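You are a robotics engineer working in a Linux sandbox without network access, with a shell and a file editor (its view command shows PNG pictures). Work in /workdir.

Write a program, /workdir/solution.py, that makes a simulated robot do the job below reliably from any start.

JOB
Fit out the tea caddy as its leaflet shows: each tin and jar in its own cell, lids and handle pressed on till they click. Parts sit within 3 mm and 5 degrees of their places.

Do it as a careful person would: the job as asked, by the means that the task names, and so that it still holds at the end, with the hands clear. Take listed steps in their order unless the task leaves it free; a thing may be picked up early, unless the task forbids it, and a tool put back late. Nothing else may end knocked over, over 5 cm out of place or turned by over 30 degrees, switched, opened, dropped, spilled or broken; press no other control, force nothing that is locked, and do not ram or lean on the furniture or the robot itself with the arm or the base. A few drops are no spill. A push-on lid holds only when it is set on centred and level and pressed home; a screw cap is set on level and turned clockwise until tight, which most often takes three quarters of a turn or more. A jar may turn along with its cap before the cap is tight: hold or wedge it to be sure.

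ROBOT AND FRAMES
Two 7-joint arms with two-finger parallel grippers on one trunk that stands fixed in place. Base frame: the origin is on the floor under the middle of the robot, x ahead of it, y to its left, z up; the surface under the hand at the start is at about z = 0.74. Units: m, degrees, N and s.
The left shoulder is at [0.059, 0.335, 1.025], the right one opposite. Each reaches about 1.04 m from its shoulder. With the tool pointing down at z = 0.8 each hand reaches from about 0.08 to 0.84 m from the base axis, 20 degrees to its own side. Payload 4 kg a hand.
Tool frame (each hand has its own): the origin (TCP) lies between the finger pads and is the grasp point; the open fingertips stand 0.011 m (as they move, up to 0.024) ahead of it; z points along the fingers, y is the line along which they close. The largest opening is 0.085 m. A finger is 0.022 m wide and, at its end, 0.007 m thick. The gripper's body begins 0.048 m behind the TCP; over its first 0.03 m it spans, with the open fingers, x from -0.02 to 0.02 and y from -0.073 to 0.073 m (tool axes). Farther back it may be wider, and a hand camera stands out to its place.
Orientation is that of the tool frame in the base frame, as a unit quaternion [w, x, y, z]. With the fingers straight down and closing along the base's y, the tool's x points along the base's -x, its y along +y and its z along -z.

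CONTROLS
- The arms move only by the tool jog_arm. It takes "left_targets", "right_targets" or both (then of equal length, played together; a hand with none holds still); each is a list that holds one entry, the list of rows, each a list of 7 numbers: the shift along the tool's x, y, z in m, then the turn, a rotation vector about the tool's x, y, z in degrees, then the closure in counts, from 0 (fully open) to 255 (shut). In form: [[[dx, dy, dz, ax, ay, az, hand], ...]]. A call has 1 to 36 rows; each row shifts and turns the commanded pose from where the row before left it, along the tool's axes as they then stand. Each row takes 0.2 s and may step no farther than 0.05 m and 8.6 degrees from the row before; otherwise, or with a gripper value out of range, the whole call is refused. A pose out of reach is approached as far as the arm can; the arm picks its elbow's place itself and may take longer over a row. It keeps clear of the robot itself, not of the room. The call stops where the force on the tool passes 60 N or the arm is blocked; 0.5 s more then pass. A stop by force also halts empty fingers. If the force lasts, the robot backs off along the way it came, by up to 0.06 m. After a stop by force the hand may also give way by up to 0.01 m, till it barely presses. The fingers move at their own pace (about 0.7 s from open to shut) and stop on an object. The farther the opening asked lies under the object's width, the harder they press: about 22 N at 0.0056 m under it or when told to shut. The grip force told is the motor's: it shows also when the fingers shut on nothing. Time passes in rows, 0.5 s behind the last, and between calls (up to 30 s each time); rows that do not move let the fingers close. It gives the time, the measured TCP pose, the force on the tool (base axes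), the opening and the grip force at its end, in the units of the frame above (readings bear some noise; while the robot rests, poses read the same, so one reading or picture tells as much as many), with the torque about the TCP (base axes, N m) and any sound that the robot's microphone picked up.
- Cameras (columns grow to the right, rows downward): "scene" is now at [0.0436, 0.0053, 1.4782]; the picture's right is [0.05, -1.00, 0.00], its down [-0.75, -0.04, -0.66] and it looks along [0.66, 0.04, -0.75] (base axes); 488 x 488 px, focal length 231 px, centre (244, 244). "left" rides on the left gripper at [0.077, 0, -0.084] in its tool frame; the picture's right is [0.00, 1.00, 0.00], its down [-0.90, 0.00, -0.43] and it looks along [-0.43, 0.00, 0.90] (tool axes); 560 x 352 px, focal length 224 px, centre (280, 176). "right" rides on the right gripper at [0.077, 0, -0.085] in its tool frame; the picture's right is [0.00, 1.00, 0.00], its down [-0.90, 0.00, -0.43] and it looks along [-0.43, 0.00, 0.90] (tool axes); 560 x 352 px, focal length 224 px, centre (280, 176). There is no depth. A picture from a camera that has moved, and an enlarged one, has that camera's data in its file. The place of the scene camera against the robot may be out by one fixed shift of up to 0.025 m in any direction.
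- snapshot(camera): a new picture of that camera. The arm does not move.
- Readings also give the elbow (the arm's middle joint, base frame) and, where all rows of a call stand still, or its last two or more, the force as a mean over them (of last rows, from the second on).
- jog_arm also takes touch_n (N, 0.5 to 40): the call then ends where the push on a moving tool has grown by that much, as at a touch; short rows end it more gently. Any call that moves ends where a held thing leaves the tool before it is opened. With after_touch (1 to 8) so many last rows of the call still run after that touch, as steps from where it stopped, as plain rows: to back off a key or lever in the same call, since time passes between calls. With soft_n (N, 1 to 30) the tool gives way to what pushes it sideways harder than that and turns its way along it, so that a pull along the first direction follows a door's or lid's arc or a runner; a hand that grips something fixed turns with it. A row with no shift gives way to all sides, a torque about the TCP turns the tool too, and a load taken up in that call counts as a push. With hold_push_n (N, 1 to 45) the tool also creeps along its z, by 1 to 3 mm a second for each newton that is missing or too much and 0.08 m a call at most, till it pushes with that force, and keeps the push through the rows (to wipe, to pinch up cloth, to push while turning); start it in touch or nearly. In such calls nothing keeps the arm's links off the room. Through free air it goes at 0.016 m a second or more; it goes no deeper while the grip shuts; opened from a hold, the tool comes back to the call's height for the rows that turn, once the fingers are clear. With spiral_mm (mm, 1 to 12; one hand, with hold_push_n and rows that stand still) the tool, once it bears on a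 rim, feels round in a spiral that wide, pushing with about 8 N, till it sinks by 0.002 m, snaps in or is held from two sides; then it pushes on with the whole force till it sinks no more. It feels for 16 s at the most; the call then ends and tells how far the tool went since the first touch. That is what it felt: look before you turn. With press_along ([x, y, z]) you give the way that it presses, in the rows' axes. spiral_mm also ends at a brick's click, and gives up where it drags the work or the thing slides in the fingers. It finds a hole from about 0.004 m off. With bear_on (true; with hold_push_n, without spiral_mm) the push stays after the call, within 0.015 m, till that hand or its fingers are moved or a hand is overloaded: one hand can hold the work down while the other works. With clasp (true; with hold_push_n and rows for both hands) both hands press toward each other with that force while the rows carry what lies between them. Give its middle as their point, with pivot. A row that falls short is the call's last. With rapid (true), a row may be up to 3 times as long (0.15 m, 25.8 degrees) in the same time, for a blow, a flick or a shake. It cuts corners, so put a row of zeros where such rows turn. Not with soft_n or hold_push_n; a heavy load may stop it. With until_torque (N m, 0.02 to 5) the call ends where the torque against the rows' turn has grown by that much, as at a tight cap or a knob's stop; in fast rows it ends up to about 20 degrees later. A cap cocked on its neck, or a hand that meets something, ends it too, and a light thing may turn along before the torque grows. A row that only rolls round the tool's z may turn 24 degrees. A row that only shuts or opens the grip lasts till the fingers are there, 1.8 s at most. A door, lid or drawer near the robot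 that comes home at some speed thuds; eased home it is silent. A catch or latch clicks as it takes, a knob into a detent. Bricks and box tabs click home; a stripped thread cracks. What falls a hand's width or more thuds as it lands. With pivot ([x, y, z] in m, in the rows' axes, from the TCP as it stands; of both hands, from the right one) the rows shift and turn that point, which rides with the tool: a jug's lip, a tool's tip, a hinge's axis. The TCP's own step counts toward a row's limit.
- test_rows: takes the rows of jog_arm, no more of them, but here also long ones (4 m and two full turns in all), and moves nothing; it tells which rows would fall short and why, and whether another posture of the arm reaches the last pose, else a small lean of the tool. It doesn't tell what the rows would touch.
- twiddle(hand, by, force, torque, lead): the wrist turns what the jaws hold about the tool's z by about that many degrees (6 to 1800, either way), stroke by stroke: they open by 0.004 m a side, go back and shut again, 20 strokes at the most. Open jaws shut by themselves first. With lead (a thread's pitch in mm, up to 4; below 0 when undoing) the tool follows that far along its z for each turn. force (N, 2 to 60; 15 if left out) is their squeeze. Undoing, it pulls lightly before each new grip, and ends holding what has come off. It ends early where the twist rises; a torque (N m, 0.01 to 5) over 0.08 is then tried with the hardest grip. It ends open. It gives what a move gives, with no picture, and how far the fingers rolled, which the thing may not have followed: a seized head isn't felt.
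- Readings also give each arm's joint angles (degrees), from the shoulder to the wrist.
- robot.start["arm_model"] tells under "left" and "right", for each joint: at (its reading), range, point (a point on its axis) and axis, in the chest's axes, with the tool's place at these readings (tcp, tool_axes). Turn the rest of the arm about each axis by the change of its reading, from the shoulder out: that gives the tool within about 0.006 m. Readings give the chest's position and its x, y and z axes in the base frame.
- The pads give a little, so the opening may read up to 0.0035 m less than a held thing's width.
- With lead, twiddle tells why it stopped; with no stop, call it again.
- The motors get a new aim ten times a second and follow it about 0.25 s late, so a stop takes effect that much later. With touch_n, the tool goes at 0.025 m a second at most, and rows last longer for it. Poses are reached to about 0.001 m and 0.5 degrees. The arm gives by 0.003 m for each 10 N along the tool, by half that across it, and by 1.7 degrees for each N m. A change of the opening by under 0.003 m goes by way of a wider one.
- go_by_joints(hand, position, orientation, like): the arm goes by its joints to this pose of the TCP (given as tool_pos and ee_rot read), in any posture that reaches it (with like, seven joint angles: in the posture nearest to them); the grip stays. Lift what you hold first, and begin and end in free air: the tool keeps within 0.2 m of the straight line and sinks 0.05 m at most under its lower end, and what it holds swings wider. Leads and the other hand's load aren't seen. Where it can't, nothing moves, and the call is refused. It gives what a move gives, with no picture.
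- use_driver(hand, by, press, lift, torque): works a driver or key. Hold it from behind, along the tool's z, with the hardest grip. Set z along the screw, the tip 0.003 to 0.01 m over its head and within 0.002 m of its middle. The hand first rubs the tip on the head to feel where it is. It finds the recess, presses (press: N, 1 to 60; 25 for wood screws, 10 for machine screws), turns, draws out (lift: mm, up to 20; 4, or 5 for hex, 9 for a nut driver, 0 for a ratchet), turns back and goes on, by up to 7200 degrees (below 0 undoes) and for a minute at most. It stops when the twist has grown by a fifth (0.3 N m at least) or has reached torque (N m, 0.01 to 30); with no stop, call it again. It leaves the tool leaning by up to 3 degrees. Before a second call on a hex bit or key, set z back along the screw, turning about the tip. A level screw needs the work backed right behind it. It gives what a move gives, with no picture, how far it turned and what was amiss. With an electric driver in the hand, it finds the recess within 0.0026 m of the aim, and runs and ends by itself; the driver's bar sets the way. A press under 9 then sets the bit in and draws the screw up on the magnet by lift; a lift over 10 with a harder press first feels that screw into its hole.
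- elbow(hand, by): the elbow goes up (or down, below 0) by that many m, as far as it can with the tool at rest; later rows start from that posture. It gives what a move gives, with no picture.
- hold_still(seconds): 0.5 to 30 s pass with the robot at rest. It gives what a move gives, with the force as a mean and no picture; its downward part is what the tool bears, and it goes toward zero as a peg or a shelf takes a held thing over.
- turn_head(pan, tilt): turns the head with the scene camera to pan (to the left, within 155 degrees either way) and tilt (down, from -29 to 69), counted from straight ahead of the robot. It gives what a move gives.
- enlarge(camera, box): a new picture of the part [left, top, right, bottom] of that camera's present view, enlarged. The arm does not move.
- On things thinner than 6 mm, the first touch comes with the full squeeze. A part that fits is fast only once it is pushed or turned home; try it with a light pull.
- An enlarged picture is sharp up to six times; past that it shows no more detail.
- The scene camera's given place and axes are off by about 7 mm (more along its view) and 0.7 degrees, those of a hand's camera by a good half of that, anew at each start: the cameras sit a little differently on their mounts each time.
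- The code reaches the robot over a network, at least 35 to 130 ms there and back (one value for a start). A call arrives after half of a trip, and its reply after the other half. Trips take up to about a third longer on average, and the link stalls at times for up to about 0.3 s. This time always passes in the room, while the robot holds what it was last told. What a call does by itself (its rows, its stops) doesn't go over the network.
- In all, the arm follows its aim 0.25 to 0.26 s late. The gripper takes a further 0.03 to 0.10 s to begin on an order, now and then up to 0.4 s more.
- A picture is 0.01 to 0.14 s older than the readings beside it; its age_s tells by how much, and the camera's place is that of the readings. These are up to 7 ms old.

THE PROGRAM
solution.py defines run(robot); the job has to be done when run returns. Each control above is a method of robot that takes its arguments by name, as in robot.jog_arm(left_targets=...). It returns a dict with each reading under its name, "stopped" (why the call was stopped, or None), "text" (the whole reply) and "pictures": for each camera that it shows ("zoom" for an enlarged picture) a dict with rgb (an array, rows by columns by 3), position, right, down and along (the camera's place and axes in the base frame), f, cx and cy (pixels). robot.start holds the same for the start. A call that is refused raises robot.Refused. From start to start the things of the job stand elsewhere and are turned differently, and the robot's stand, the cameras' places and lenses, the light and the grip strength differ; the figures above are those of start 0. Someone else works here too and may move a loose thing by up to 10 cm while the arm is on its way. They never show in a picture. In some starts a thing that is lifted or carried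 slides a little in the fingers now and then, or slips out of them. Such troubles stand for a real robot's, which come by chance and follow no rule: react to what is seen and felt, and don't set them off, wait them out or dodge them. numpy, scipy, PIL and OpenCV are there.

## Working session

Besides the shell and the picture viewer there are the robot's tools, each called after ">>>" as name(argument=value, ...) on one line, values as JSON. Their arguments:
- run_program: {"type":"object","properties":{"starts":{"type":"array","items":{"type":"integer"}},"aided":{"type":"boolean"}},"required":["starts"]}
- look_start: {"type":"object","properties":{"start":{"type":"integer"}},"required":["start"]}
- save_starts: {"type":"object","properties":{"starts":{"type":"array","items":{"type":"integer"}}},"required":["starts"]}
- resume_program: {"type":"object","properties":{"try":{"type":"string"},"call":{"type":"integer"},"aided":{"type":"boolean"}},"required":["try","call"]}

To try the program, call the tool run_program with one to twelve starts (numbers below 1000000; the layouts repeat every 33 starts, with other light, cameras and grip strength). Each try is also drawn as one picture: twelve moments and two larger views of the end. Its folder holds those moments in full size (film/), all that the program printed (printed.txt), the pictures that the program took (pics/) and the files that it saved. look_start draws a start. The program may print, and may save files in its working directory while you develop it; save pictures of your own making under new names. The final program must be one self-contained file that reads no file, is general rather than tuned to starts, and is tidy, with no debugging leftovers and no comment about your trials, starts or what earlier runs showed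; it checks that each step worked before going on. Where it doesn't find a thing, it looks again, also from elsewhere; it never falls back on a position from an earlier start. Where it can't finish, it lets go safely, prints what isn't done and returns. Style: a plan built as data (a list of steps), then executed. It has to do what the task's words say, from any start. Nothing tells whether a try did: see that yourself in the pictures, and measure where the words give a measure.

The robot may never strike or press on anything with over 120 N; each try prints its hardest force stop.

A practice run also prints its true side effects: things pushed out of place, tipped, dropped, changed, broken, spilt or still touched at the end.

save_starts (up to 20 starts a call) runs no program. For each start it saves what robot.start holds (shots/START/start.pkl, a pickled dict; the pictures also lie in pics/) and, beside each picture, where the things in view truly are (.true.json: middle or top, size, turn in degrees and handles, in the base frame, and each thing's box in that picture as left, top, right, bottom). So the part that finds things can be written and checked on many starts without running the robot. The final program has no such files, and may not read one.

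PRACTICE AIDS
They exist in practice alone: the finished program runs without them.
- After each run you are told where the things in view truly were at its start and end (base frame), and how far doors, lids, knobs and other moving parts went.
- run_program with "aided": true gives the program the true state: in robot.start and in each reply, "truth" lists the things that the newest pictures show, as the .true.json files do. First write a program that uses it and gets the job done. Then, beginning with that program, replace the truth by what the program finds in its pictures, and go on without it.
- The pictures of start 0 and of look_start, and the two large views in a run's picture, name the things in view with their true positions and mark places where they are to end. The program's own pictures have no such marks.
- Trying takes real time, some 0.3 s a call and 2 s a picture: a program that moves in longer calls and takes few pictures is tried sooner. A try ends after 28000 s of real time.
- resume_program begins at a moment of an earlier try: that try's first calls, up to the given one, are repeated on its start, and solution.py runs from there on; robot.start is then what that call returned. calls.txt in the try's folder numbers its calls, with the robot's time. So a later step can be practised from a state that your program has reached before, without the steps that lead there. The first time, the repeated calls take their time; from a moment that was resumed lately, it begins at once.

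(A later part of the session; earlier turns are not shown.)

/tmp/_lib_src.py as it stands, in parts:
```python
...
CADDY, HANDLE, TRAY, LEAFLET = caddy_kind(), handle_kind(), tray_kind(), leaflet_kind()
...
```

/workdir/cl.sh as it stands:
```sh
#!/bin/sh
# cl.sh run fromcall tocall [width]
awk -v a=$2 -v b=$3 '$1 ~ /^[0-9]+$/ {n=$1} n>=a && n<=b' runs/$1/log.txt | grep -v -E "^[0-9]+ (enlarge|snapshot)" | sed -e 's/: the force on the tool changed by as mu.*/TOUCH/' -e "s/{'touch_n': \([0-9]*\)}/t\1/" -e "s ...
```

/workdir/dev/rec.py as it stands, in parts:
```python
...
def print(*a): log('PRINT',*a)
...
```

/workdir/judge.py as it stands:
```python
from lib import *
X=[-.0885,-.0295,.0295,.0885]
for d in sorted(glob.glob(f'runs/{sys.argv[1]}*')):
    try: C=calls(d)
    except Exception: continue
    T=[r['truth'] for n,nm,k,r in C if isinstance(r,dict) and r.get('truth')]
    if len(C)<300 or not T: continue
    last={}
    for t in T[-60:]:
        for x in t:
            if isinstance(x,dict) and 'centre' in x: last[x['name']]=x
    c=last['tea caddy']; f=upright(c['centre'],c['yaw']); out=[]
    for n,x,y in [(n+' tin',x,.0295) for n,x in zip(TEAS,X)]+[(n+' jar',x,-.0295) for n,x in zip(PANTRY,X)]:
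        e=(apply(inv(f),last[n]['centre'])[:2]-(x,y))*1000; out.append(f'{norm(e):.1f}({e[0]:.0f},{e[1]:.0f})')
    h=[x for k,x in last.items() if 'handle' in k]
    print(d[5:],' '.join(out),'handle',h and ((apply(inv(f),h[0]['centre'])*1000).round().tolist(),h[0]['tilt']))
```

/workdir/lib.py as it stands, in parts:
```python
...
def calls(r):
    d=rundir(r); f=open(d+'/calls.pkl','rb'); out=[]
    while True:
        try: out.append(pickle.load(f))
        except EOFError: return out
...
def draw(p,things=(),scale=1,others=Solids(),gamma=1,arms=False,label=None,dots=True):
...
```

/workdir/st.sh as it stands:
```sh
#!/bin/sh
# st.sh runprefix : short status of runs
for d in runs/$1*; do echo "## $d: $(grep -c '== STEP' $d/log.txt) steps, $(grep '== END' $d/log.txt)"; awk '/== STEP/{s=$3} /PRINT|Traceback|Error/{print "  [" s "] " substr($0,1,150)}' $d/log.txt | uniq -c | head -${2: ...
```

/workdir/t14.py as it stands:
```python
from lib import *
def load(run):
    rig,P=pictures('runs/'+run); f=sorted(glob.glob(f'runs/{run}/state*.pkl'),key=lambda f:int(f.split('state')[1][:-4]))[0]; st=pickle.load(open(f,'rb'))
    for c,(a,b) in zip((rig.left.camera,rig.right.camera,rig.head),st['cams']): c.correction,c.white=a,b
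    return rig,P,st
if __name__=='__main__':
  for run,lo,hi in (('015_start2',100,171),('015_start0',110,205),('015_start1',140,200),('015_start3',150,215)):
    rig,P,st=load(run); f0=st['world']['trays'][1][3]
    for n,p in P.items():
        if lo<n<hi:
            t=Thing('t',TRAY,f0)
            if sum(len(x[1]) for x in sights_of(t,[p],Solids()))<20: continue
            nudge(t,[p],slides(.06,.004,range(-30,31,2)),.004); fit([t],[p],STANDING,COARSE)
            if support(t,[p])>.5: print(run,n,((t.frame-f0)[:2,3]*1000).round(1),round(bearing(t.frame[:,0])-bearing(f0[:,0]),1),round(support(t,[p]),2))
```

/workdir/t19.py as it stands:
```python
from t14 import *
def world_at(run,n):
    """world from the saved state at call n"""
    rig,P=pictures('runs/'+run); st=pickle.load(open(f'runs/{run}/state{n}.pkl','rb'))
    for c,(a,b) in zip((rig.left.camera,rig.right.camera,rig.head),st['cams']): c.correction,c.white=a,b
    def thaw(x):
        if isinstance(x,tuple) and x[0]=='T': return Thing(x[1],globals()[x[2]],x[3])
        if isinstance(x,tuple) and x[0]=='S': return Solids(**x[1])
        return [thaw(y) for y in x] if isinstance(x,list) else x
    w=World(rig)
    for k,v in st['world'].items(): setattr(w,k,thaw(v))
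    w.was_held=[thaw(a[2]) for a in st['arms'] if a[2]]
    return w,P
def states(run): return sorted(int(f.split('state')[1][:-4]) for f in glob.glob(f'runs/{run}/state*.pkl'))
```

>>> run_program(starts=[50,51,52,63,58,64,65,66,67,68], aided=true)

```text
start 50: the program ran to its end; ended at 875 s after 697 calls; force stops 0; side effects: none; picture: runs/021_start50/film.png
truly, at the start (base frame, m): tea caddy middle [0.58, 0.095, 0.761], turned -90.0 degrees; short divider middle [0.605, 0.47, 0.766], turned 0.0 degrees; short divider middle [0.605, 0.41, 0.766], turned 0.0 degrees; short divider middle [0.605, 0.35, 0.766], turned 0.0 degrees; long divider middle [0.699, 0.41, 0.766], turned -90.0 degrees; black tea tin middle [0.72, -0.256, 0.787], turned -90.0 degrees; green tea tin middle [0.569, -0.25, 0.787], turned -71.0 degrees; mint tea tin middle [0.842, -0.179, 0.782], turned 32.0 degrees; lemon tea tin middle [0.707, 0.176, 0.782], turned -77.0 degrees; coffee jar middle [0.463, -0.354, 0.776], turned 150.0 degrees; cocoa jar middle [0.551, -0.155, 0.781], turned 10.0 degrees; sugar jar middle [0.674, -0.16, 0.781], turned 79.0 degrees; honey jar middle [0.441, -0.098, 0.776], turned -160.0 degrees; tin lid middle [0.452, -0.27, 0.748], turned 72.0 degrees; tin lid middle [0.681, -0.436, 0.748], turned 98.0 degrees; tin lid middle [0.599, -0.414, 0.748], turned -80.0 degrees
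truly, at the end (base frame, m): tea caddy middle [0.58, 0.095, 0.761], turned -90.0 degrees; short divider middle [0.58, 0.036, 0.77], turned 0.0 degrees; short divider middle [0.58, 0.095, 0.77], turned 0.0 degrees; short divider middle [0.58, 0.153, 0.77], turned 0.0 degrees; long divider middle [0.58, 0.095, 0.77], turned -90.0 degrees; black tea tin middle [0.608, 0.183, 0.792], turned -59.0 degrees; green tea tin middle [0.608, 0.124, 0.792], turned -70.0 degrees; mint tea tin middle [0.608, 0.063, 0.792], turned 76.0 degrees; lemon tea tin middle [0.61, 0.005, 0.792], turned -122.0 degrees; coffee jar middle [0.549, 0.183, 0.786], turned -105.0 degrees; cocoa jar middle [0.551, 0.124, 0.786], turned 129.0 degrees; sugar jar middle [0.551, 0.066, 0.786], turned 18.0 degrees; honey jar middle [0.549, 0.005, 0.786], turned 109.0 degrees; tin lid middle [0.608, 0.183, 0.83], turned 88.0 degrees; tin lid middle [0.61, 0.005, 0.83], turned -163.0 degrees; tin lid middle [0.608, 0.063, 0.83], turned 47.0 degrees

start 51: the program ran to its end; ended at 773 s after 659 calls; force stops 0; side effects: none; picture: runs/021_start51/film.png
truly, at the start (base frame, m): tea caddy middle [0.557, 0.044, 0.761], turned -87.0 degrees; short divider middle [0.605, 0.42, 0.766], turned 0.0 degrees; short divider middle [0.605, 0.36, 0.766], turned 0.0 degrees; short divider middle [0.605, 0.3, 0.766], turned 0.0 degrees; long divider middle [0.699, 0.36, 0.766], turned -90.0 degrees; black tea tin middle [0.846, -0.336, 0.782], turned -68.0 degrees; green tea tin middle [0.702, -0.045, 0.782], turned 70.0 degrees; mint tea tin middle [0.639, -0.216, 0.787], turned 166.0 degrees; lemon tea tin middle [0.827, -0.427, 0.782], turned 54.0 degrees; coffee jar middle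 [0.574, -0.378, 0.781], turned -176.0 degrees; cocoa jar middle [0.881, -0.221, 0.776], turned 13.0 degrees; sugar jar middle [0.355, -0.433, 0.776], turned -4.0 degrees; honey jar middle [0.623, -0.314, 0.781], turned 176.0 degrees; tin lid middle [0.459, -0.152, 0.748], turned 78.0 degrees; tin lid middle [0.559, -0.173, 0.753], turned -168.0 degrees; tin lid middle [0.536, -0.496, 0.748], turned 110.0 degrees
truly, at the end (base frame, m): tea caddy middle [0.557, 0.044, 0.761], turned -87.0 degrees; short divider middle [0.559, -0.015, 0.77], turned 3.0 degrees; short divider middle [0.557, 0.044, 0.77], turned 3.0 degrees; short divider middle [0.553, 0.104, 0.77], turned 3.0 degrees; long divider middle [0.557, 0.044, 0.77], turned -87.0 degrees; black tea tin middle [0.581, 0.135, 0.792], turned 25.0 degrees; green tea tin middle [0.585, 0.077, 0.792], turned 102.0 degrees; mint tea tin middle [0.586, 0.017, 0.792], turned -148.0 degrees; lemon tea tin middle [0.592, -0.042, 0.792], turned 118.0 degrees; coffee jar middle [0.523, 0.132, 0.786], turned -158.0 degrees; cocoa jar middle [0.525, 0.073, 0.786], turned -74.0 degrees; sugar jar middle [0.531, 0.013, 0.786], turned 149.0 degrees; honey jar middle [0.53, -0.046, 0.786], turned -138.0 degrees; tin lid middle [0.585, 0.077, 0.83], turned 36.0 degrees; tin lid middle [0.581, 0.135, 0.83], turned 121.0 degrees; tin lid middle [0.592, -0.042, 0.83], turned 173.0 degrees

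start 52: the program ran to its end; ended at 763 s after 638 calls; force stops 0; side effects: none; picture: runs/021_start52/film.png
truly, at the start (base frame, m): tea caddy middle [0.569, 0.094, 0.761], turned -10.0 degrees; short divider middle [0.605, 0.42, 0.766], turned 0.0 degrees; short divider middle [0.605, 0.36, 0.766], turned 0.0 degrees; short divider middle [0.605, 0.3, 0.766], turned 0.0 degrees; long divider middle [0.699, 0.36, 0.766], turned -90.0 degrees; black tea tin middle [0.437, -0.218, 0.782], turned -59.0 degrees; green tea tin middle [0.583, -0.151, 0.787], turned -126.0 degrees; mint tea tin middle [0.823, -0.237, 0.782], turned -27.0 degrees; lemon tea tin middle [0.925, -0.296, 0.782], turned -167.0 degrees; coffee jar middle [0.81, -0.465, 0.776], turned -48.0 degrees; cocoa jar middle [0.64, -0.234, 0.781], turned -90.0 degrees; sugar jar middle [0.683, -0.053, 0.776], turned -37.0 degrees; honey jar middle [0.537, -0.478, 0.776], turned 103.0 degrees; tin lid middle [0.362, -0.322, 0.748], turned 110.0 degrees; tin lid middle [0.437, -0.352, 0.748], turned -2.0 degrees; tin lid middle [0.656, -0.483, 0.748], turned 4.0 degrees
truly, at the end (base frame, m): tea caddy middle [0.569, 0.094, 0.761], turned -10.0 degrees; short divider middle [0.627, 0.083, 0.77], turned -100.0 degrees; short divider middle [0.569, 0.093, 0.77], turned -100.0 degrees; short divider middle [0.511, 0.103, 0.77], turned -100.0 degrees; long divider middle [0.569, 0.093, 0.77], turned -10.0 degrees; black tea tin middle [0.486, 0.138, 0.792], turned -25.0 degrees; green tea tin middle [0.543, 0.128, 0.792], turned -122.0 degrees; mint tea tin middle [0.603, 0.117, 0.792], turned -30.0 degrees; lemon tea tin middle [0.659, 0.107, 0.792], turned -163.0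 degrees; coffee jar middle [0.476, 0.08, 0.786], turned 32.0 degrees; cocoa jar middle [0.534, 0.07, 0.786], turned 17.0 degrees; sugar jar middle [0.592, 0.059, 0.786], turned -32.0 degrees; honey jar middle [0.651, 0.05, 0.786], turned 109.0 degrees; tin lid middle [0.486, 0.138, 0.83], turned -173.0 degrees; tin lid middle [0.543, 0.128, 0.83], turned -42.0 degrees; tin lid middle [0.659, 0.107, 0.83], turned 67.0 degrees

start 63: the program ran to its end; ended at 872 s after 677 calls; force stops 0; side effects: none; picture: runs/021_start63/film.png
truly, at the start (base frame, m): tea caddy middle [0.591, 0.203, 0.761], turned 171.0 degrees; short divider middle [0.605, 0.52, 0.766], turned 0.0 degrees; short divider middle [0.605, 0.46, 0.766], turned 0.0 degrees; short divider middle [0.605, 0.4, 0.766], turned 0.0 degrees; long divider middle [0.699, 0.46, 0.766], turned -90.0 degrees; black tea tin middle [0.605, -0.203, 0.787], turned 62.0 degrees; green tea tin middle [0.406, -0.147, 0.782], turned -94.0 degrees; mint tea tin middle [0.465, -0.349, 0.782], turned 82.0 degrees; lemon tea tin middle [0.79, -0.271, 0.782], turned -94.0 degrees; coffee jar middle [0.68, -0.288, 0.781], turned 73.0 degrees; cocoa jar middle [0.789, -0.171, 0.776], turned 142.0 degrees; sugar jar middle [0.673, -0.095, 0.781], turned 131.0 degrees; honey jar middle [0.634, -0.394, 0.776], turned 161.0 degrees; tin lid middle [0.612, 0.037, 0.748], turned -35.0 degrees; tin lid middle [0.727, -0.371, 0.748], turned 164.0 degrees; tin lid middle [0.426, -0.004, 0.748], turned -134.0 degrees
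truly, at the end (base frame, m): tea caddy middle [0.591, 0.203, 0.761], turned 170.0 degrees; short divider middle [0.532, 0.212, 0.77], turned -100.0 degrees; short divider middle [0.591, 0.203, 0.77], turned -100.0 degrees; short divider middle [0.649, 0.193, 0.77], turned -100.0 degrees; long divider middle [0.591, 0.202, 0.77], turned 170.0 degrees; black tea tin middle [0.672, 0.159, 0.792], turned 81.0 degrees; green tea tin middle [0.614, 0.17, 0.792], turned -43.0 degrees; mint tea tin middle [0.558, 0.179, 0.792], turned 31.0 degrees; lemon tea tin middle [0.497, 0.189, 0.792], turned -74.0 degrees; coffee jar middle [0.682, 0.218, 0.786], turned 64.0 degrees; cocoa jar middle [0.625, 0.227, 0.786], turned 118.0 degrees; sugar jar middle [0.567, 0.236, 0.786], turned 107.0 degrees; honey jar middle [0.508, 0.247, 0.786], turned -178.0 degrees; tin lid middle [0.672, 0.159, 0.83], turned -15.0 degrees; tin lid middle [0.497, 0.189, 0.83], turned -176.0 degrees; tin lid middle [0.614, 0.17, 0.83], turned -98.0 degrees

start 58: the program ran to its end; ended at 872 s after 687 calls; force stops 0; side effects: none; picture: runs/021_start58/film.png
truly, at the start (base frame, m): tea caddy middle [0.467, 0.163, 0.761], turned -7.0 degrees; short divider middle [0.605, 0.47, 0.766], turned 0.0 degrees; short divider middle [0.605, 0.41, 0.766], turned 0.0 degrees; short divider middle [0.605, 0.35, 0.766], turned 0.0 degrees; long divider middle [0.699, 0.41, 0.766], turned -90.0 degrees; black tea tin middle [0.373, -0.24, 0.782], turned -97.0 degrees; green tea tin middle [0.652, -0.101, 0.787], turned 125.0 degrees; mint tea tin middle [0.549, -0.133, 0.787], turned 157.0 degrees; lemon tea tin middle [0.453, -0.114, 0.782], turned -113.0 degrees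; coffee jar middle [0.864, -0.189, 0.776], turned -127.0 degrees; cocoa jar middle [0.589, -0.281, 0.781], turned -160.0 degrees; sugar jar middle [0.671, 0.068, 0.776], turned -30.0 degrees; honey jar middle [0.65, -0.446, 0.776], turned 55.0 degrees; tin lid middle [0.63, -0.187, 0.753], turned 66.0 degrees; tin lid middle [0.554, 0.023, 0.748], turned -99.0 degrees; tin lid middle [0.524, -0.433, 0.748], turned 26.0 degrees
truly, at the end (base frame, m): tea caddy middle [0.467, 0.163, 0.761], turned -7.0 degrees; short divider middle [0.526, 0.156, 0.77], turned -97.0 degrees; short divider middle [0.467, 0.163, 0.77], turned -97.0 degrees; short divider middle [0.409, 0.17, 0.77], turned -97.0 degrees; long divider middle [0.468, 0.163, 0.77], turned -7.0 degrees; black tea tin middle [0.381, 0.202, 0.792], turned -60.0 degrees; green tea tin middle [0.441, 0.197, 0.792], turned 118.0 degrees; mint tea tin middle [0.499, 0.189, 0.792], turned -179.0 degrees; lemon tea tin middle [0.558, 0.181, 0.792], turned -88.0 degrees; coffee jar middle [0.376, 0.145, 0.786], turned -44.0 degrees; cocoa jar middle [0.435, 0.137, 0.786], turned 148.0 degrees; sugar jar middle [0.493, 0.13, 0.786], turned -54.0 degrees; honey jar middle [0.552, 0.124, 0.786], turned 109.0 degrees; tin lid middle [0.441, 0.197, 0.83], turned 41.0 degrees; tin lid middle [0.381, 0.202, 0.83], turned -125.0 degrees; tin lid middle [0.499, 0.189, 0.83], turned 35.0 degrees

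start 64: the program ran to its end; ended at 1337 s after 1139 calls; force stops 0; side effects: none; picture: runs/021_start64/film.png
truly, at the start (base frame, m): tea caddy middle [0.525, 0.135, 0.761], turned 175.0 degrees; short divider middle [0.605, 0.47, 0.766], turned 0.0 degrees; short divider middle [0.605, 0.41, 0.766], turned 0.0 degrees; short divider middle [0.605, 0.35, 0.766], turned 0.0 degrees; long divider middle [0.699, 0.41, 0.766], turned -90.0 degrees; black tea tin middle [0.455, -0.278, 0.782], turned 111.0 degrees; green tea tin middle [0.64, -0.112, 0.787], turned -51.0 degrees; mint tea tin middle [0.72, -0.328, 0.787], turned -90.0 degrees; lemon tea tin middle [0.716, -0.211, 0.787], turned -178.0 degrees; coffee jar middle [0.621, -0.004, 0.776], turned 160.0 degrees; cocoa jar middle [0.828, -0.16, 0.776], turned 2.0 degrees; sugar jar middle [0.923, -0.265, 0.776], turned -112.0 degrees; honey jar middle [0.702, -0.008, 0.776], turned 57.0 degrees; tin lid middle [0.643, -0.243, 0.753], turned 160.0 degrees; tin lid middle [0.842, -0.248, 0.748], turned 165.0 degrees; tin lid middle [0.497, 0.001, 0.748], turned 129.0 degrees
truly, at the end (base frame, m): tea caddy middle [0.525, 0.135, 0.761], turned 175.0 degrees; short divider middle [0.584, 0.13, 0.77], turned -95.0 degrees; long divider middle [0.526, 0.135, 0.77], turned -5.0 degrees; black tea tin middle [0.609, 0.097, 0.792], turned 120.0 degrees; green tea tin middle [0.551, 0.102, 0.792], turned -57.0 degrees; mint tea tin middle [0.492, 0.108, 0.792], turned -81.0 degrees; lemon tea tin middle [0.434, 0.113, 0.792], turned 175.0 degrees; coffee jar middle [0.617, 0.156, 0.786], turned 110.0 degrees; cocoa jar middle [0.558, 0.163, 0.786], turned 13.0 degrees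; sugar jar middle [0.499, 0.167, 0.786], turned 2.0 degrees; honey jar middle [0.441, 0.173, 0.786], turned -24.0 degrees; tin lid middle [0.551, 0.102, 0.83], turned 139.0 degrees; tin lid middle [0.492, 0.108, 0.83], turned 145.0 degrees; tin lid middle [0.609, 0.097, 0.83], turned 168.0 degrees; tin lid middle [0.434, 0.113, 0.83], turned 105.0 degrees; caddy handle middle [0.731, 0.406, 0.775], turned -100.0 degrees

start 65: the program ran to its end; ended at 816 s after 676 calls; force stops 0; side effects: none; picture: runs/021_start65/film.png
truly, at the start (base frame, m): tea caddy middle [0.558, 0.161, 0.761], turned -167.0 degrees; short divider middle [0.605, 0.52, 0.766], turned 0.0 degrees; short divider middle [0.605, 0.46, 0.766], turned 0.0 degrees; short divider middle [0.605, 0.4, 0.766], turned 0.0 degrees; long divider middle [0.699, 0.46, 0.766], turned -90.0 degrees; black tea tin middle [0.452, 0.015, 0.782], turned -129.0 degrees; green tea tin middle [0.563, -0.101, 0.787], turned 125.0 degrees; mint tea tin middle [0.788, -0.383, 0.782], turned 61.0 degrees; lemon tea tin middle [0.556, -0.243, 0.787], turned 171.0 degrees; coffee jar middle [0.727, -0.235, 0.781], turned 104.0 degrees; cocoa jar middle [0.56, 0.022, 0.776], turned -179.0 degrees; sugar jar middle [0.711, 0.014, 0.776], turned 114.0 degrees; honey jar middle [0.653, -0.141, 0.781], turned 143.0 degrees; tin lid middle [0.368, -0.035, 0.748], turned -112.0 degrees; tin lid middle [0.834, -0.148, 0.748], turned 50.0 degrees; tin lid middle [0.528, -0.379, 0.748], turned 134.0 degrees
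truly, at the end (base frame, m): tea caddy middle [0.558, 0.161, 0.761], turned -167.0 degrees; short divider middle [0.501, 0.148, 0.77], turned -77.0 degrees; short divider middle [0.559, 0.161, 0.77], turned -77.0 degrees; short divider middle [0.616, 0.174, 0.77], turned -77.0 degrees; long divider middle [0.559, 0.161, 0.77], turned -167.0 degrees; black tea tin middle [0.65, 0.151, 0.792], turned -101.0 degrees; green tea tin middle [0.593, 0.139, 0.792], turned 158.0 degrees; mint tea tin middle [0.535, 0.125, 0.792], turned 97.0 degrees; lemon tea tin middle [0.479, 0.112, 0.792], turned -177.0 degrees; coffee jar middle [0.638, 0.211, 0.786], turned 56.0 degrees; cocoa jar middle [0.58, 0.196, 0.786], turned -92.0 degrees; sugar jar middle [0.524, 0.183, 0.786], turned 21.0 degrees; honey jar middle [0.465, 0.169, 0.786], turned -174.0 degrees; tin lid middle [0.65, 0.151, 0.83], turned -54.0 degrees; tin lid middle [0.535, 0.125, 0.83], turned 29.0 degrees; tin lid middle [0.479, 0.112, 0.83], turned 147.0 degrees

start 66: the program ran to its end; ended at 904 s after 740 calls; force stops 0; side effects: none; picture: runs/021_start66/film.png
truly, at the start (base frame, m): tea caddy middle [0.468, 0.113, 0.761], turned -170.0 degrees; short divider middle [0.605, 0.47, 0.766], turned 0.0 degrees; short divider middle [0.605, 0.41, 0.766], turned 0.0 degrees; short divider middle [0.605, 0.35, 0.766], turned 0.0 degrees; long divider middle [0.699, 0.41, 0.766], turned -90.0 degrees; black tea tin middle [0.644, -0.305, 0.787], turned -26.0 degrees; green tea tin middle [0.425, -0.081, 0.782], turned -51.0 degrees; mint tea tin middle [0.691, -0.447, 0.782], turned 108.0 degrees; lemon tea tin middle [0.919, -0.171, 0.782], turned 112.0 degrees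; coffee jar middle [0.546, -0.156, 0.781], turned 118.0 degrees; cocoa jar middle [0.789, -0.376, 0.776], turned 76.0 degrees; sugar jar middle [0.65, -0.173, 0.781], turned 21.0 degrees; honey jar middle [0.839, -0.284, 0.776], turned -118.0 degrees; tin lid middle [0.446, -0.188, 0.748], turned -102.0 degrees; tin lid middle [0.682, -0.004, 0.748], turned 134.0 degrees; tin lid middle [0.56, -0.256, 0.753], turned 90.0 degrees
truly, at the end (base frame, m): tea caddy middle [0.469, 0.113, 0.761], turned -171.0 degrees; short divider middle [0.41, 0.103, 0.77], turned -81.0 degrees; short divider middle [0.468, 0.113, 0.77], turned -80.0 degrees; short divider middle [0.527, 0.122, 0.77], turned -81.0 degrees; long divider middle [0.469, 0.112, 0.77], turned 9.0 degrees; black tea tin middle [0.56, 0.097, 0.792], turned 14.0 degrees; green tea tin middle [0.502, 0.089, 0.792], turned -28.0 degrees; mint tea tin middle [0.445, 0.078, 0.792], turned 149.0 degrees; lemon tea tin middle [0.386, 0.068, 0.792], turned 62.0 degrees; coffee jar middle [0.551, 0.156, 0.786], turned 97.0 degrees; cocoa jar middle [0.491, 0.146, 0.786], turned 41.0 degrees; sugar jar middle [0.435, 0.137, 0.786], turned 61.0 degrees; honey jar middle [0.375, 0.128, 0.786], turned -169.0 degrees; tin lid middle [0.502, 0.089, 0.83], turned -33.0 degrees; tin lid middle [0.56, 0.097, 0.83], turned 114.0 degrees; tin lid middle [0.445, 0.078, 0.83], turned 115.0 degrees

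start 67: the program ran to its end; ended at 956 s after 738 calls; force stops 0; side effects: none; picture: runs/021_start67/film.png
truly, at the start (base frame, m): tea caddy middle [0.511, 0.063, 0.761], turned 161.0 degrees; short divider middle [0.605, 0.42, 0.766], turned 0.0 degrees; short divider middle [0.605, 0.36, 0.766], turned 0.0 degrees; short divider middle [0.605, 0.3, 0.766], turned 0.0 degrees; long divider middle [0.699, 0.36, 0.766], turned -90.0 degrees; black tea tin middle [0.719, -0.162, 0.787], turned 171.0 degrees; green tea tin middle [0.869, -0.434, 0.782], turned -85.0 degrees; mint tea tin middle [0.719, -0.086, 0.782], turned -8.0 degrees; lemon tea tin middle [0.72, -0.234, 0.787], turned -90.0 degrees; coffee jar middle [0.831, -0.231, 0.776], turned 175.0 degrees; cocoa jar middle [0.722, 0.001, 0.776], turned -81.0 degrees; sugar jar middle [0.442, -0.181, 0.776], turned -150.0 degrees; honey jar middle [0.58, -0.256, 0.781], turned -171.0 degrees; tin lid middle [0.364, -0.188, 0.748], turned -4.0 degrees; tin lid middle [0.679, -0.473, 0.748], turned -38.0 degrees; tin lid middle [0.57, -0.163, 0.753], turned -108.0 degrees
truly, at the end (base frame, m): tea caddy middle [0.511, 0.063, 0.761], turned 161.0 degrees; short divider middle [0.456, 0.082, 0.77], turned -109.0 degrees; short divider middle [0.511, 0.063, 0.77], turned -108.0 degrees; short divider middle [0.567, 0.045, 0.77], turned -109.0 degrees; long divider middle [0.511, 0.064, 0.77], turned -19.0 degrees; black tea tin middle [0.584, 0.007, 0.792], turned 146.0 degrees; green tea tin middle [0.529, 0.025, 0.792], turned -90.0 degrees; mint tea tin middle [0.475, 0.044, 0.792], turned -13.0 degrees; lemon tea tin middle [0.417, 0.063, 0.792], turned -112.0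 degrees; coffee jar middle [0.604, 0.061, 0.786], turned -129.0 degrees; cocoa jar middle [0.55, 0.082, 0.786], turned -114.0 degrees; sugar jar middle [0.493, 0.1, 0.786], turned -64.0 degrees; honey jar middle [0.437, 0.12, 0.786], turned -161.0 degrees; tin lid middle [0.529, 0.025, 0.83], turned 6.0 degrees; tin lid middle [0.417, 0.063, 0.83], turned -2.0 degrees; tin lid middle [0.584, 0.007, 0.83], turned 160.0 degrees

start 68: the program ran to its end; ended at 949 s after 738 calls; force stops 1, the hardest at 60 N; side effects: none; picture: runs/021_start68/film.png
truly, at the start (base frame, m): tea caddy middle [0.455, 0.067, 0.761], turned 6.0 degrees; short divider middle [0.605, 0.47, 0.766], turned 0.0 degrees; short divider middle [0.605, 0.41, 0.766], turned 0.0 degrees; short divider middle [0.605, 0.35, 0.766], turned 0.0 degrees; long divider middle [0.699, 0.41, 0.766], turned -90.0 degrees; black tea tin middle [0.72, -0.291, 0.787], turned 117.0 degrees; green tea tin middle [0.901, -0.31, 0.782], turned 6.0 degrees; mint tea tin middle [0.361, -0.119, 0.782], turned -116.0 degrees; lemon tea tin middle [0.697, 0.082, 0.782], turned -86.0 degrees; coffee jar middle [0.64, -0.328, 0.781], turned -90.0 degrees; cocoa jar middle [0.624, -0.255, 0.781], turned -167.0 degrees; sugar jar middle [0.716, -0.119, 0.781], turned 13.0 degrees; honey jar middle [0.883, -0.221, 0.776], turned 5.0 degrees; tin lid middle [0.467, -0.232, 0.748], turned -77.0 degrees; tin lid middle [0.449, -0.107, 0.748], turned 71.0 degrees; tin lid middle [0.816, -0.377, 0.748], turned -57.0 degrees
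truly, at the end (base frame, m): tea caddy middle [0.455, 0.067, 0.761], turned 6.0 degrees; short divider middle [0.514, 0.073, 0.77], turned -84.0 degrees; short divider middle [0.455, 0.067, 0.77], turned -84.0 degrees; short divider middle [0.397, 0.061, 0.77], turned -84.0 degrees; long divider middle [0.455, 0.067, 0.77], turned 6.0 degrees; black tea tin middle [0.364, 0.088, 0.792], turned 167.0 degrees; green tea tin middle [0.423, 0.094, 0.792], turned 164.0 degrees; mint tea tin middle [0.48, 0.099, 0.792], turned -66.0 degrees; lemon tea tin middle [0.539, 0.105, 0.792], turned -80.0 degrees; coffee jar middle [0.37, 0.029, 0.786], turned 6.0 degrees; cocoa jar middle [0.429, 0.035, 0.786], turned -131.0 degrees; sugar jar middle [0.486, 0.041, 0.786], turned -42.0 degrees; honey jar middle [0.547, 0.047, 0.786], turned 130.0 degrees; tin lid middle [0.423, 0.094, 0.83], turned -41.0 degrees; tin lid middle [0.364, 0.088, 0.83], turned 120.0 degrees; tin lid middle [0.539, 0.105, 0.83], turned -43.0 degrees
```

```bash
cd /workdir; pkill -f "sleep 20" ; pkill -f mem.txt; ./st.sh 021 14; python judge.py 021; grep Mem /tmp/mem.txt | awk '{print $3}' | sort -n | tail -2; sed -n 20,26p /tmp/mem.txt
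```

```text
## runs/021_start50: 18 steps, == END 697 874.7 cpu 78 real 1153 MB 228
      1   [2] PRINT short divider: the short divider slipped out of the hand
      1   [16] PRINT The caddy is fitted out.
## runs/021_start51: 18 steps, == END 659 773.4 cpu 72 real 987 MB 225
      1   [11] PRINT the lemon tea does not sit well and is set in again
      1   [16] PRINT The caddy is fitted out.
## runs/021_start52: 18 steps, == END 638 762.5 cpu 72 real 1025 MB 224
      1   [9] PRINT lid on the green tea: the lid is not as it was
      1   [16] PRINT The caddy is fitted out.
## runs/021_start58: 19 steps, == END 687 871.8 cpu 85 real 1124 MB 253
      1   [4] PRINT black tea: the black tea is not as it was
      1   [15] PRINT the coffee does not sit well and is set in again
      1   [16] PRINT The caddy is fitted out.
## runs/021_start63: 19 steps, == END 677 871.7 cpu 79 real 1099 MB 225
      1   [10] PRINT the mint tea does not sit well and is set in again
      1   [12] PRINT coffee: the coffee slipped out of the hand
      1   [16] PRINT The caddy is fitted out.
## runs/021_start64: 25 steps, == END 1139 1337.2 cpu 129 real 1845 MB 267
      1   [14] PRINT sugar: the sugar is not as it was
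      8   [16] PRINT handle: the handle does not go home
      1   [16] PRINT Not done: handle
## runs/021_start65: 18 steps, == END 676 815.8 cpu 73 real 1054 MB 224
      1   [6] PRINT the mint tea does not sit well and is set in again
      1   [16] PRINT The caddy is fitted out.
## runs/021_start66: 19 steps, == END 740 904.2 cpu 86 real 1173 MB 228
      1   [] PRINT short divider: the handle is not in sight
      1   [3] PRINT long divider: the long divider can't be set down in this hold
      1   [10] PRINT the mint tea does not sit well and is set in again
      1   [16] PRINT The caddy is fitted out.
## runs/021_start67: 21 steps, == END 738 955.5 cpu 89 real 1168 MB 259
      1   [8] PRINT lid on the black tea: the lid is not as it was
      1   [8] PRINT the black tea does not sit well and is set in again
      1   [10] PRINT the mint tea does not sit well and is set in again
      1   [6] PRINT the mint tea does not sit well and is set in again
      1   [16] PRINT The caddy is fitted out.
## runs/021_start68: 21 steps, == END 738 949.4 cpu 142 real 1184 MB 225
      1   [3] PRINT long divider: the long divider slipped out of the hand
      1   [5] PRINT green tea: the green tea slipped out of the hand
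      1   [5] PRINT green tea: the green tea is not as it was
      1   [5] PRINT green tea: the right arm was stopped: stopped in row 1 (right hand): the force on the tool passed its limit at 60 N (the readings are from after
      1   [16] PRINT The caddy is fitted out.
021_start50 1.6(0,-1) 1.6(1,-1) 2.9(3,-1) 1.6(2,1) 1.6(0,-1) 0.7(0,1) 0.7(-1,1) 2.1(2,-1) handle []
021_start51 1.4(-1,-1) 2.0(-2,0) 2.2(-1,-2) 1.2(-1,1) 1.2(-1,0) 1.5(-1,-1) 1.9(0,2) 2.2(-0,-2) handle []
021_start52 1.1(-1,-1) 2.1(-2,-1) 0.9(-0,-1) 2.4(-2,-1) 0.8(-1,-0) 0.8(-1,-0) 1.2(-1,-1) 0.4(-0,0) handle []
021_start58 2.1(-2,-1) 1.2(-0,1) 0.9(-1,0) 0.7(-0,-1) 0.7(0,1) 0.9(1,-0) 0.3(0,-0) 1.3(1,1) handle []
021_start63 1.1(1,-0) 1.5(1,-1) 1.2(-1,-0) 1.8(2,1) 1.8(1,-1) 0.2(0,-0) 1.2(-0,1) 1.1(1,1) handle []
021_start64 1.8(2,1) 1.3(1,1) 1.1(1,0) 0.4(0,0) 1.4(-1,1) 1.6(-1,-1) 0.8(-1,-0) 1.8(-2,-1) handle []
021_start65 1.5(1,1) 0.4(0,-0) 1.1(1,0) 0.7(-1,0) 1.4(-1,-1) 0.4(0,0) 1.4(-1,0) 0.8(0,1) handle []
021_start66 1.2(1,1) 0.9(1,-1) 1.4(-0,1) 2.0(1,2) 0.8(1,-0) 2.6(3,0) 0.6(0,0) 2.0(2,-0) handle []
021_start67 1.3(1,-0) 0.6(0,1) 1.7(-2,0) 1.2(0,1) 1.1(-0,1) 1.7(-1,-1) 0.6(-0,0) 0.3(0,-0) handle []
021_start68 0.9(0,1) 0.9(0,1) 1.3(-1,-0) 1.1(-1,-0) 0.6(-0,1) 0.5(0,0) 1.4(-1,0) 0.9(1,-0) handle []
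2043
2052
14604 /process_api --firecracker-init --addr 0.0.0.0:2024 --max-ws-buffer-size 32768 --block-local-c
23:59:22
Mem:            3984         372        3371          13         479        3612
  RSS CMD
14604 /process_api --firecracker-init --addr 0.0.0.0:2024 --max-ws-buffer-size 32768 --block-local-c
23:59:42
```

```bash
cd /workdir; n=$(grep -m1 '== STEP 16' runs/021_start64/log.txt | sed 's/.*call \([0-9]*\).*/\1/'); ./cl.sh 021_start64 $n $((n+62)) 130 | grep -v "M caddy"
```

```text
 M honey True [0.94 0.94] d [ 0.1 0.7 -0. ] [-0. -0. -0.] err [ 0.2 1.8 -0.2] lean 0.0/0
 M sugar True [0.61 0.55] d [-0.1 0.5 -0. ] [ 0. -0. -0.] err [ 0.7 1.4 -0.2] lean 0.0/0
 M cocoa True [0.95 0.94] d [-0.1 0.7 -0. ] [-0. -0. -0.] err [ 0.7 2.3 -0.2] lean 0.0/0
 M coffee True [0.92 0.92] d [-0.1 0.6 -0. ] [-0. -0. -0.] err [ 0.3 1.3 -0.2] lean 0.0/0
 M lemon tea True [0.74 0.85] d [ 1.8 -1.1 -0. ] [-0. 0. -0.] err [2.3 1.2 1.6] lean 0.0/0
 M mint tea True [0.78 0.78] d [-0. 0.3 -0. ] [-0. -0. 0.] err [0.9 2.2 1.6] lean 0.0/0
 M green tea True [0.78 0.77] d [-0. -0.1 -0. ] [-0. 0. 0.] err [0.8 2. 1.6] lean 0.0/0
 M black tea True [0.9 0.9] d [-0. 0.3 0. ] [-0. 0. 0.] err [1.5 2.1 1.6] lean 0.0/0
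 OFF black 1.3 green 1.1 mint 1.4 lemon 1.4 coffe 0.1 cocoa 1.5 sugar 0.0 honey 0.7
== STEP 16 handle call 663 t 809.0 cpu 88
 >> pick left cost 1.6 pinch [ 0. 0. 135.] tz [0.0 -0.17 -0.98] at [737.1 399.7 894.2] cpu 88
665 814.0 jog r 14 [0.358 -0.4805 1.0683] F [0.0 -0.1 -0.3] w 0.0489 
666 815.5 jog r 1 [0.3586 -0.4807 1.0701] F [-0.3 -0.6 -0.2] w 0.0489 
667 816.5 jog l 1 [0.3629 0.4797 1.0703] F [-0.4 0.3 -0.3] w 0.0395 
669 819.7 jog l 9 [0.7186 0.4008 1.0037] F [-0.8 0.0 -0.3] w 0.0395 
 M handle True [0.31 0.54] d [10.1 -2.2 0. ] [-0. 0. 2.] 
671 821.7 jog l 2 [0.7399 0.397 0.932] F [-0.5 0.2 -0.1] w 0.0395 
 M handle True [0.43 0.51] d [ 9.8 13.5 -0. ] [ 0. -0. -3.7] 
673 823.5 jog l 1 [0.7513 0.4094 0.9245] F [0.3 0.0 -0.2] w 0.0395 
674 825.7 jog l 8 t4 [0.7572 0.4103 0.8946] F [0.2 -0.1 0.4] w 0.0395 
675 826.5 jog l 1 [0.7572 0.4105 0.8946] F [-0.2 -0.8 0.7] w 0.0395 
676 827.6 jog l 1 [0.7572 0.4108 0.895] F [-0.1 0.0 0.2] w 0.0198 
677 829.2 jog l 4 [0.7571 0.4122 0.9246] F [-0.4 -0.2 -0.4] w 0.0198 
678 830.6 jog l 4 [0.7568 0.4111 0.9536] F [0.4 -0.8 -1.7] w 0.0198 
679 831.4 jog l 1 [0.7567 0.4109 0.994] F [0.8 -0.8 -2.2] w 0.0198 
681 834.8 jog l 14 [0.5261 0.14 1.0041] F [0.1 0.6 -1.0] w 0.0198 
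685 838.4 jog r 12 [0.5727 -0.0196 1.0776] F [0.2 0.3 -0.1] w 0.0489 
 M held handle True [0.4 0.57] d [-3.2 1.4 -1.3] [ 1. -0.4 -0.2] 
687 840.1 jog l 2 [0.5297 0.1367 0.9459] F [-0.2 -0.8 0.3] w 0.0198 
 M held handle True [0.61 0.61] d [-0.6 0.1 -0.4] [-0.6 0.1 0.1] 
691 841.8 jog l 1 [0.5293 0.137 0.9375] F [0.0 0.5 -1.1] w 0.0198 
692 842.6 jog l 1 [0.5294 0.1368 0.9378] F [0.0 -0.1 -0.3] w 0.0198 
693 844.4 jog l 6 t2 [0.529 0.1365 0.926] F [0.9 0.2 -1.1] w 0.0198 
694 847.8 jog l 14 t25 [0.5327 0.1356 0.9069] F [4.4 -2.4 11.9] w 0.0198 
695 848.5 jog l 1 {'touch_n': 37.5} [0.5329 0.1357 0.9067] F [5.2 -1.8 10.0] w 0.0198 
 PRESS handle False [ 3.7 -1.2 -7.9] []
696 850.3 jog l 6 [0.5281 0.1379 0.9456] F [-0.4 0.3 -1.6] w 0.0196 
 M held handle True [0.41 0.62] d [-1.5 -0. 0.1] [ 0.6 2. -0.4] 
700 852.1 jog l 1 [0.5277 0.1385 0.9368] F [-0.8 0.4 0.1] w 0.0196 
701 852.8 jog l 1 [0.5278 0.1375 0.937] F [-0.3 -0.3 -1.4] w 0.0196 
702 854.6 jog l 6 t2 [0.5277 0.1373 0.9254] F [0.3 0.2 -0.7] w 0.0196 
703 858.0 jog l 14 t25 [0.5314 0.1353 0.9068] F [5.1 -2.5 10.2] w 0.0202 
704 858.8 jog l 1 {'touch_n': 37.5} [0.5315 0.1354 0.9066] F [4.6 -2.4 10.9] w 0.0202 
 PRESS handle False [ 3.3 -2. -8. ] []
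705 860.6 jog l 6 [0.5276 0.1372 0.9443] F [0.5 -0.5 -1.4] w 0.0197 
 M held handle True [0.45 0.6] d [-2.4 0. 0.9] [-0.1 1.8 -0.4] 
709 863.1 jog l 1 [0.5275 0.137 0.9356] F [-0.6 -0.8 -0.8] w 0.0197 
710 863.8 jog l 1 [0.5276 0.137 0.9356] F [0.5 -0.4 -0.6] w 0.0197 
711 865.8 jog l 6 t2 [0.5278 0.137 0.926] F [0.2 1.3 -1.5] w 0.0197 
712 869.1 jog l 14 t25 [0.5306 0.1351 0.9064] F [3.1 -3.0 10.2] w 0.0197 
713 869.9 jog l 1 {'touch_n': 37.5} [0.5307 0.1351 0.9062] F [4.1 -3.2 10.2] w 0.0197 
 PRESS handle False [ 3.1 -2.3 -7.6] []
714 871.7 jog l 6 [0.5276 0.1373 0.9446] F [-0.1 -0.4 -1.2] w 0.0197 
 M held handle True [0.51 0.56] d [-1.7 0.3 -0. ] [ 0.1 1.6 -0.3] 
718 873.5 jog l 1 [0.5261 0.1372 0.9365] F [-0.1 0.0 -1.3] w 0.0197 
719 874.2 jog l 1 [0.5274 0.1373 0.9364] F [0.4 -0.4 -0.7] w 0.0197 
720 876.8 jog l 6 t2 [0.5269 0.1373 0.9264] F [-0.2 0.1 0.1] w 0.0197 
721 880.2 jog l 14 t25 [0.53 0.1364 0.906] F [3.5 -1.8 9.0] w 0.0197 
722 881.0 jog l 1 {'touch_n': 37.5} [0.5301 0.1364 0.9058] F [3.0 -1.9 8.7] w 0.0197 
 PRESS handle False [ 2.9 -0.9 -8.1] []
!! TROUBLE the handle does not go home
PRINT handle: the handle does not go home
== RECOVER call 722
723 882.5 jog l 5 [0.5235 0.1395 0.9385] F [-0.5 0.4 -0.9] w 0.0197 
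724 883.5 jog l 2 [0.5245 0.1398 0.9993] F [-0.3 -0.2 -1.5] w 0.0197 
```

View /workdir/runs/021_start64/film.png

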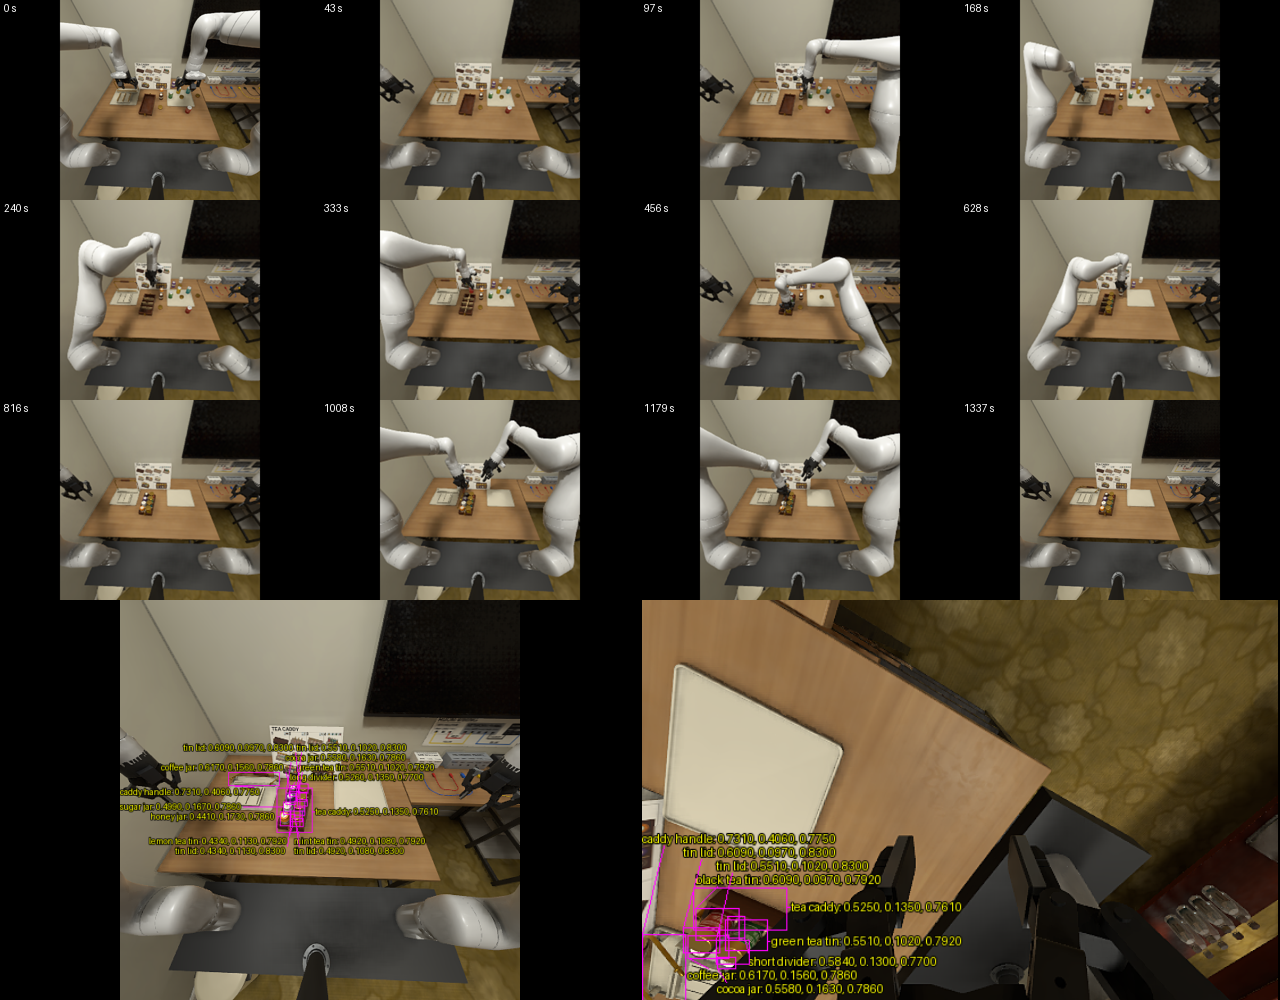

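```bash
cd /workdir; grep -n "M handle" runs/021_start64/log.txt | head; cat > t29.py <<'E'
from t19 import *
w,P=world_at('021_start64',663)
h=[t for t in w.loose if t.kind is HANDLE][0]; print(h.frame)
ims=[]
for n in (670,672):
    ims.append(cv2.resize(draw(P[n],[h]),(700,440)))
for n in (683,686): ims.append(cv2.resize(draw(P[n],[]),(700,440)))
cv2.imwrite('v/a.png',np.vstack([np.hstack(ims[:2]),np.hstack(ims[2:])]))
for n,nm,k,r in calls('runs/021_start64'):
    if isinstance(r,dict) and r.get('truth') and n<760:
        for x in r['truth']:
            if isinstance(x,dict) and 'handle' in x['name']: print(n,x['centre'],x['yaw'],x['tilt'])
E
python t29.py | uniq -f1 | head -30
```

```text
[[-0.0014 -1.     -0.      0.7396]
 [ 1.     -0.0014  0.      0.3997]
 [-0.     -0.      1.      0.745 ]
 [ 0.      0.      0.      1.    ]]
405 [0.751, 0.409, 0.818] -91.0 9
```

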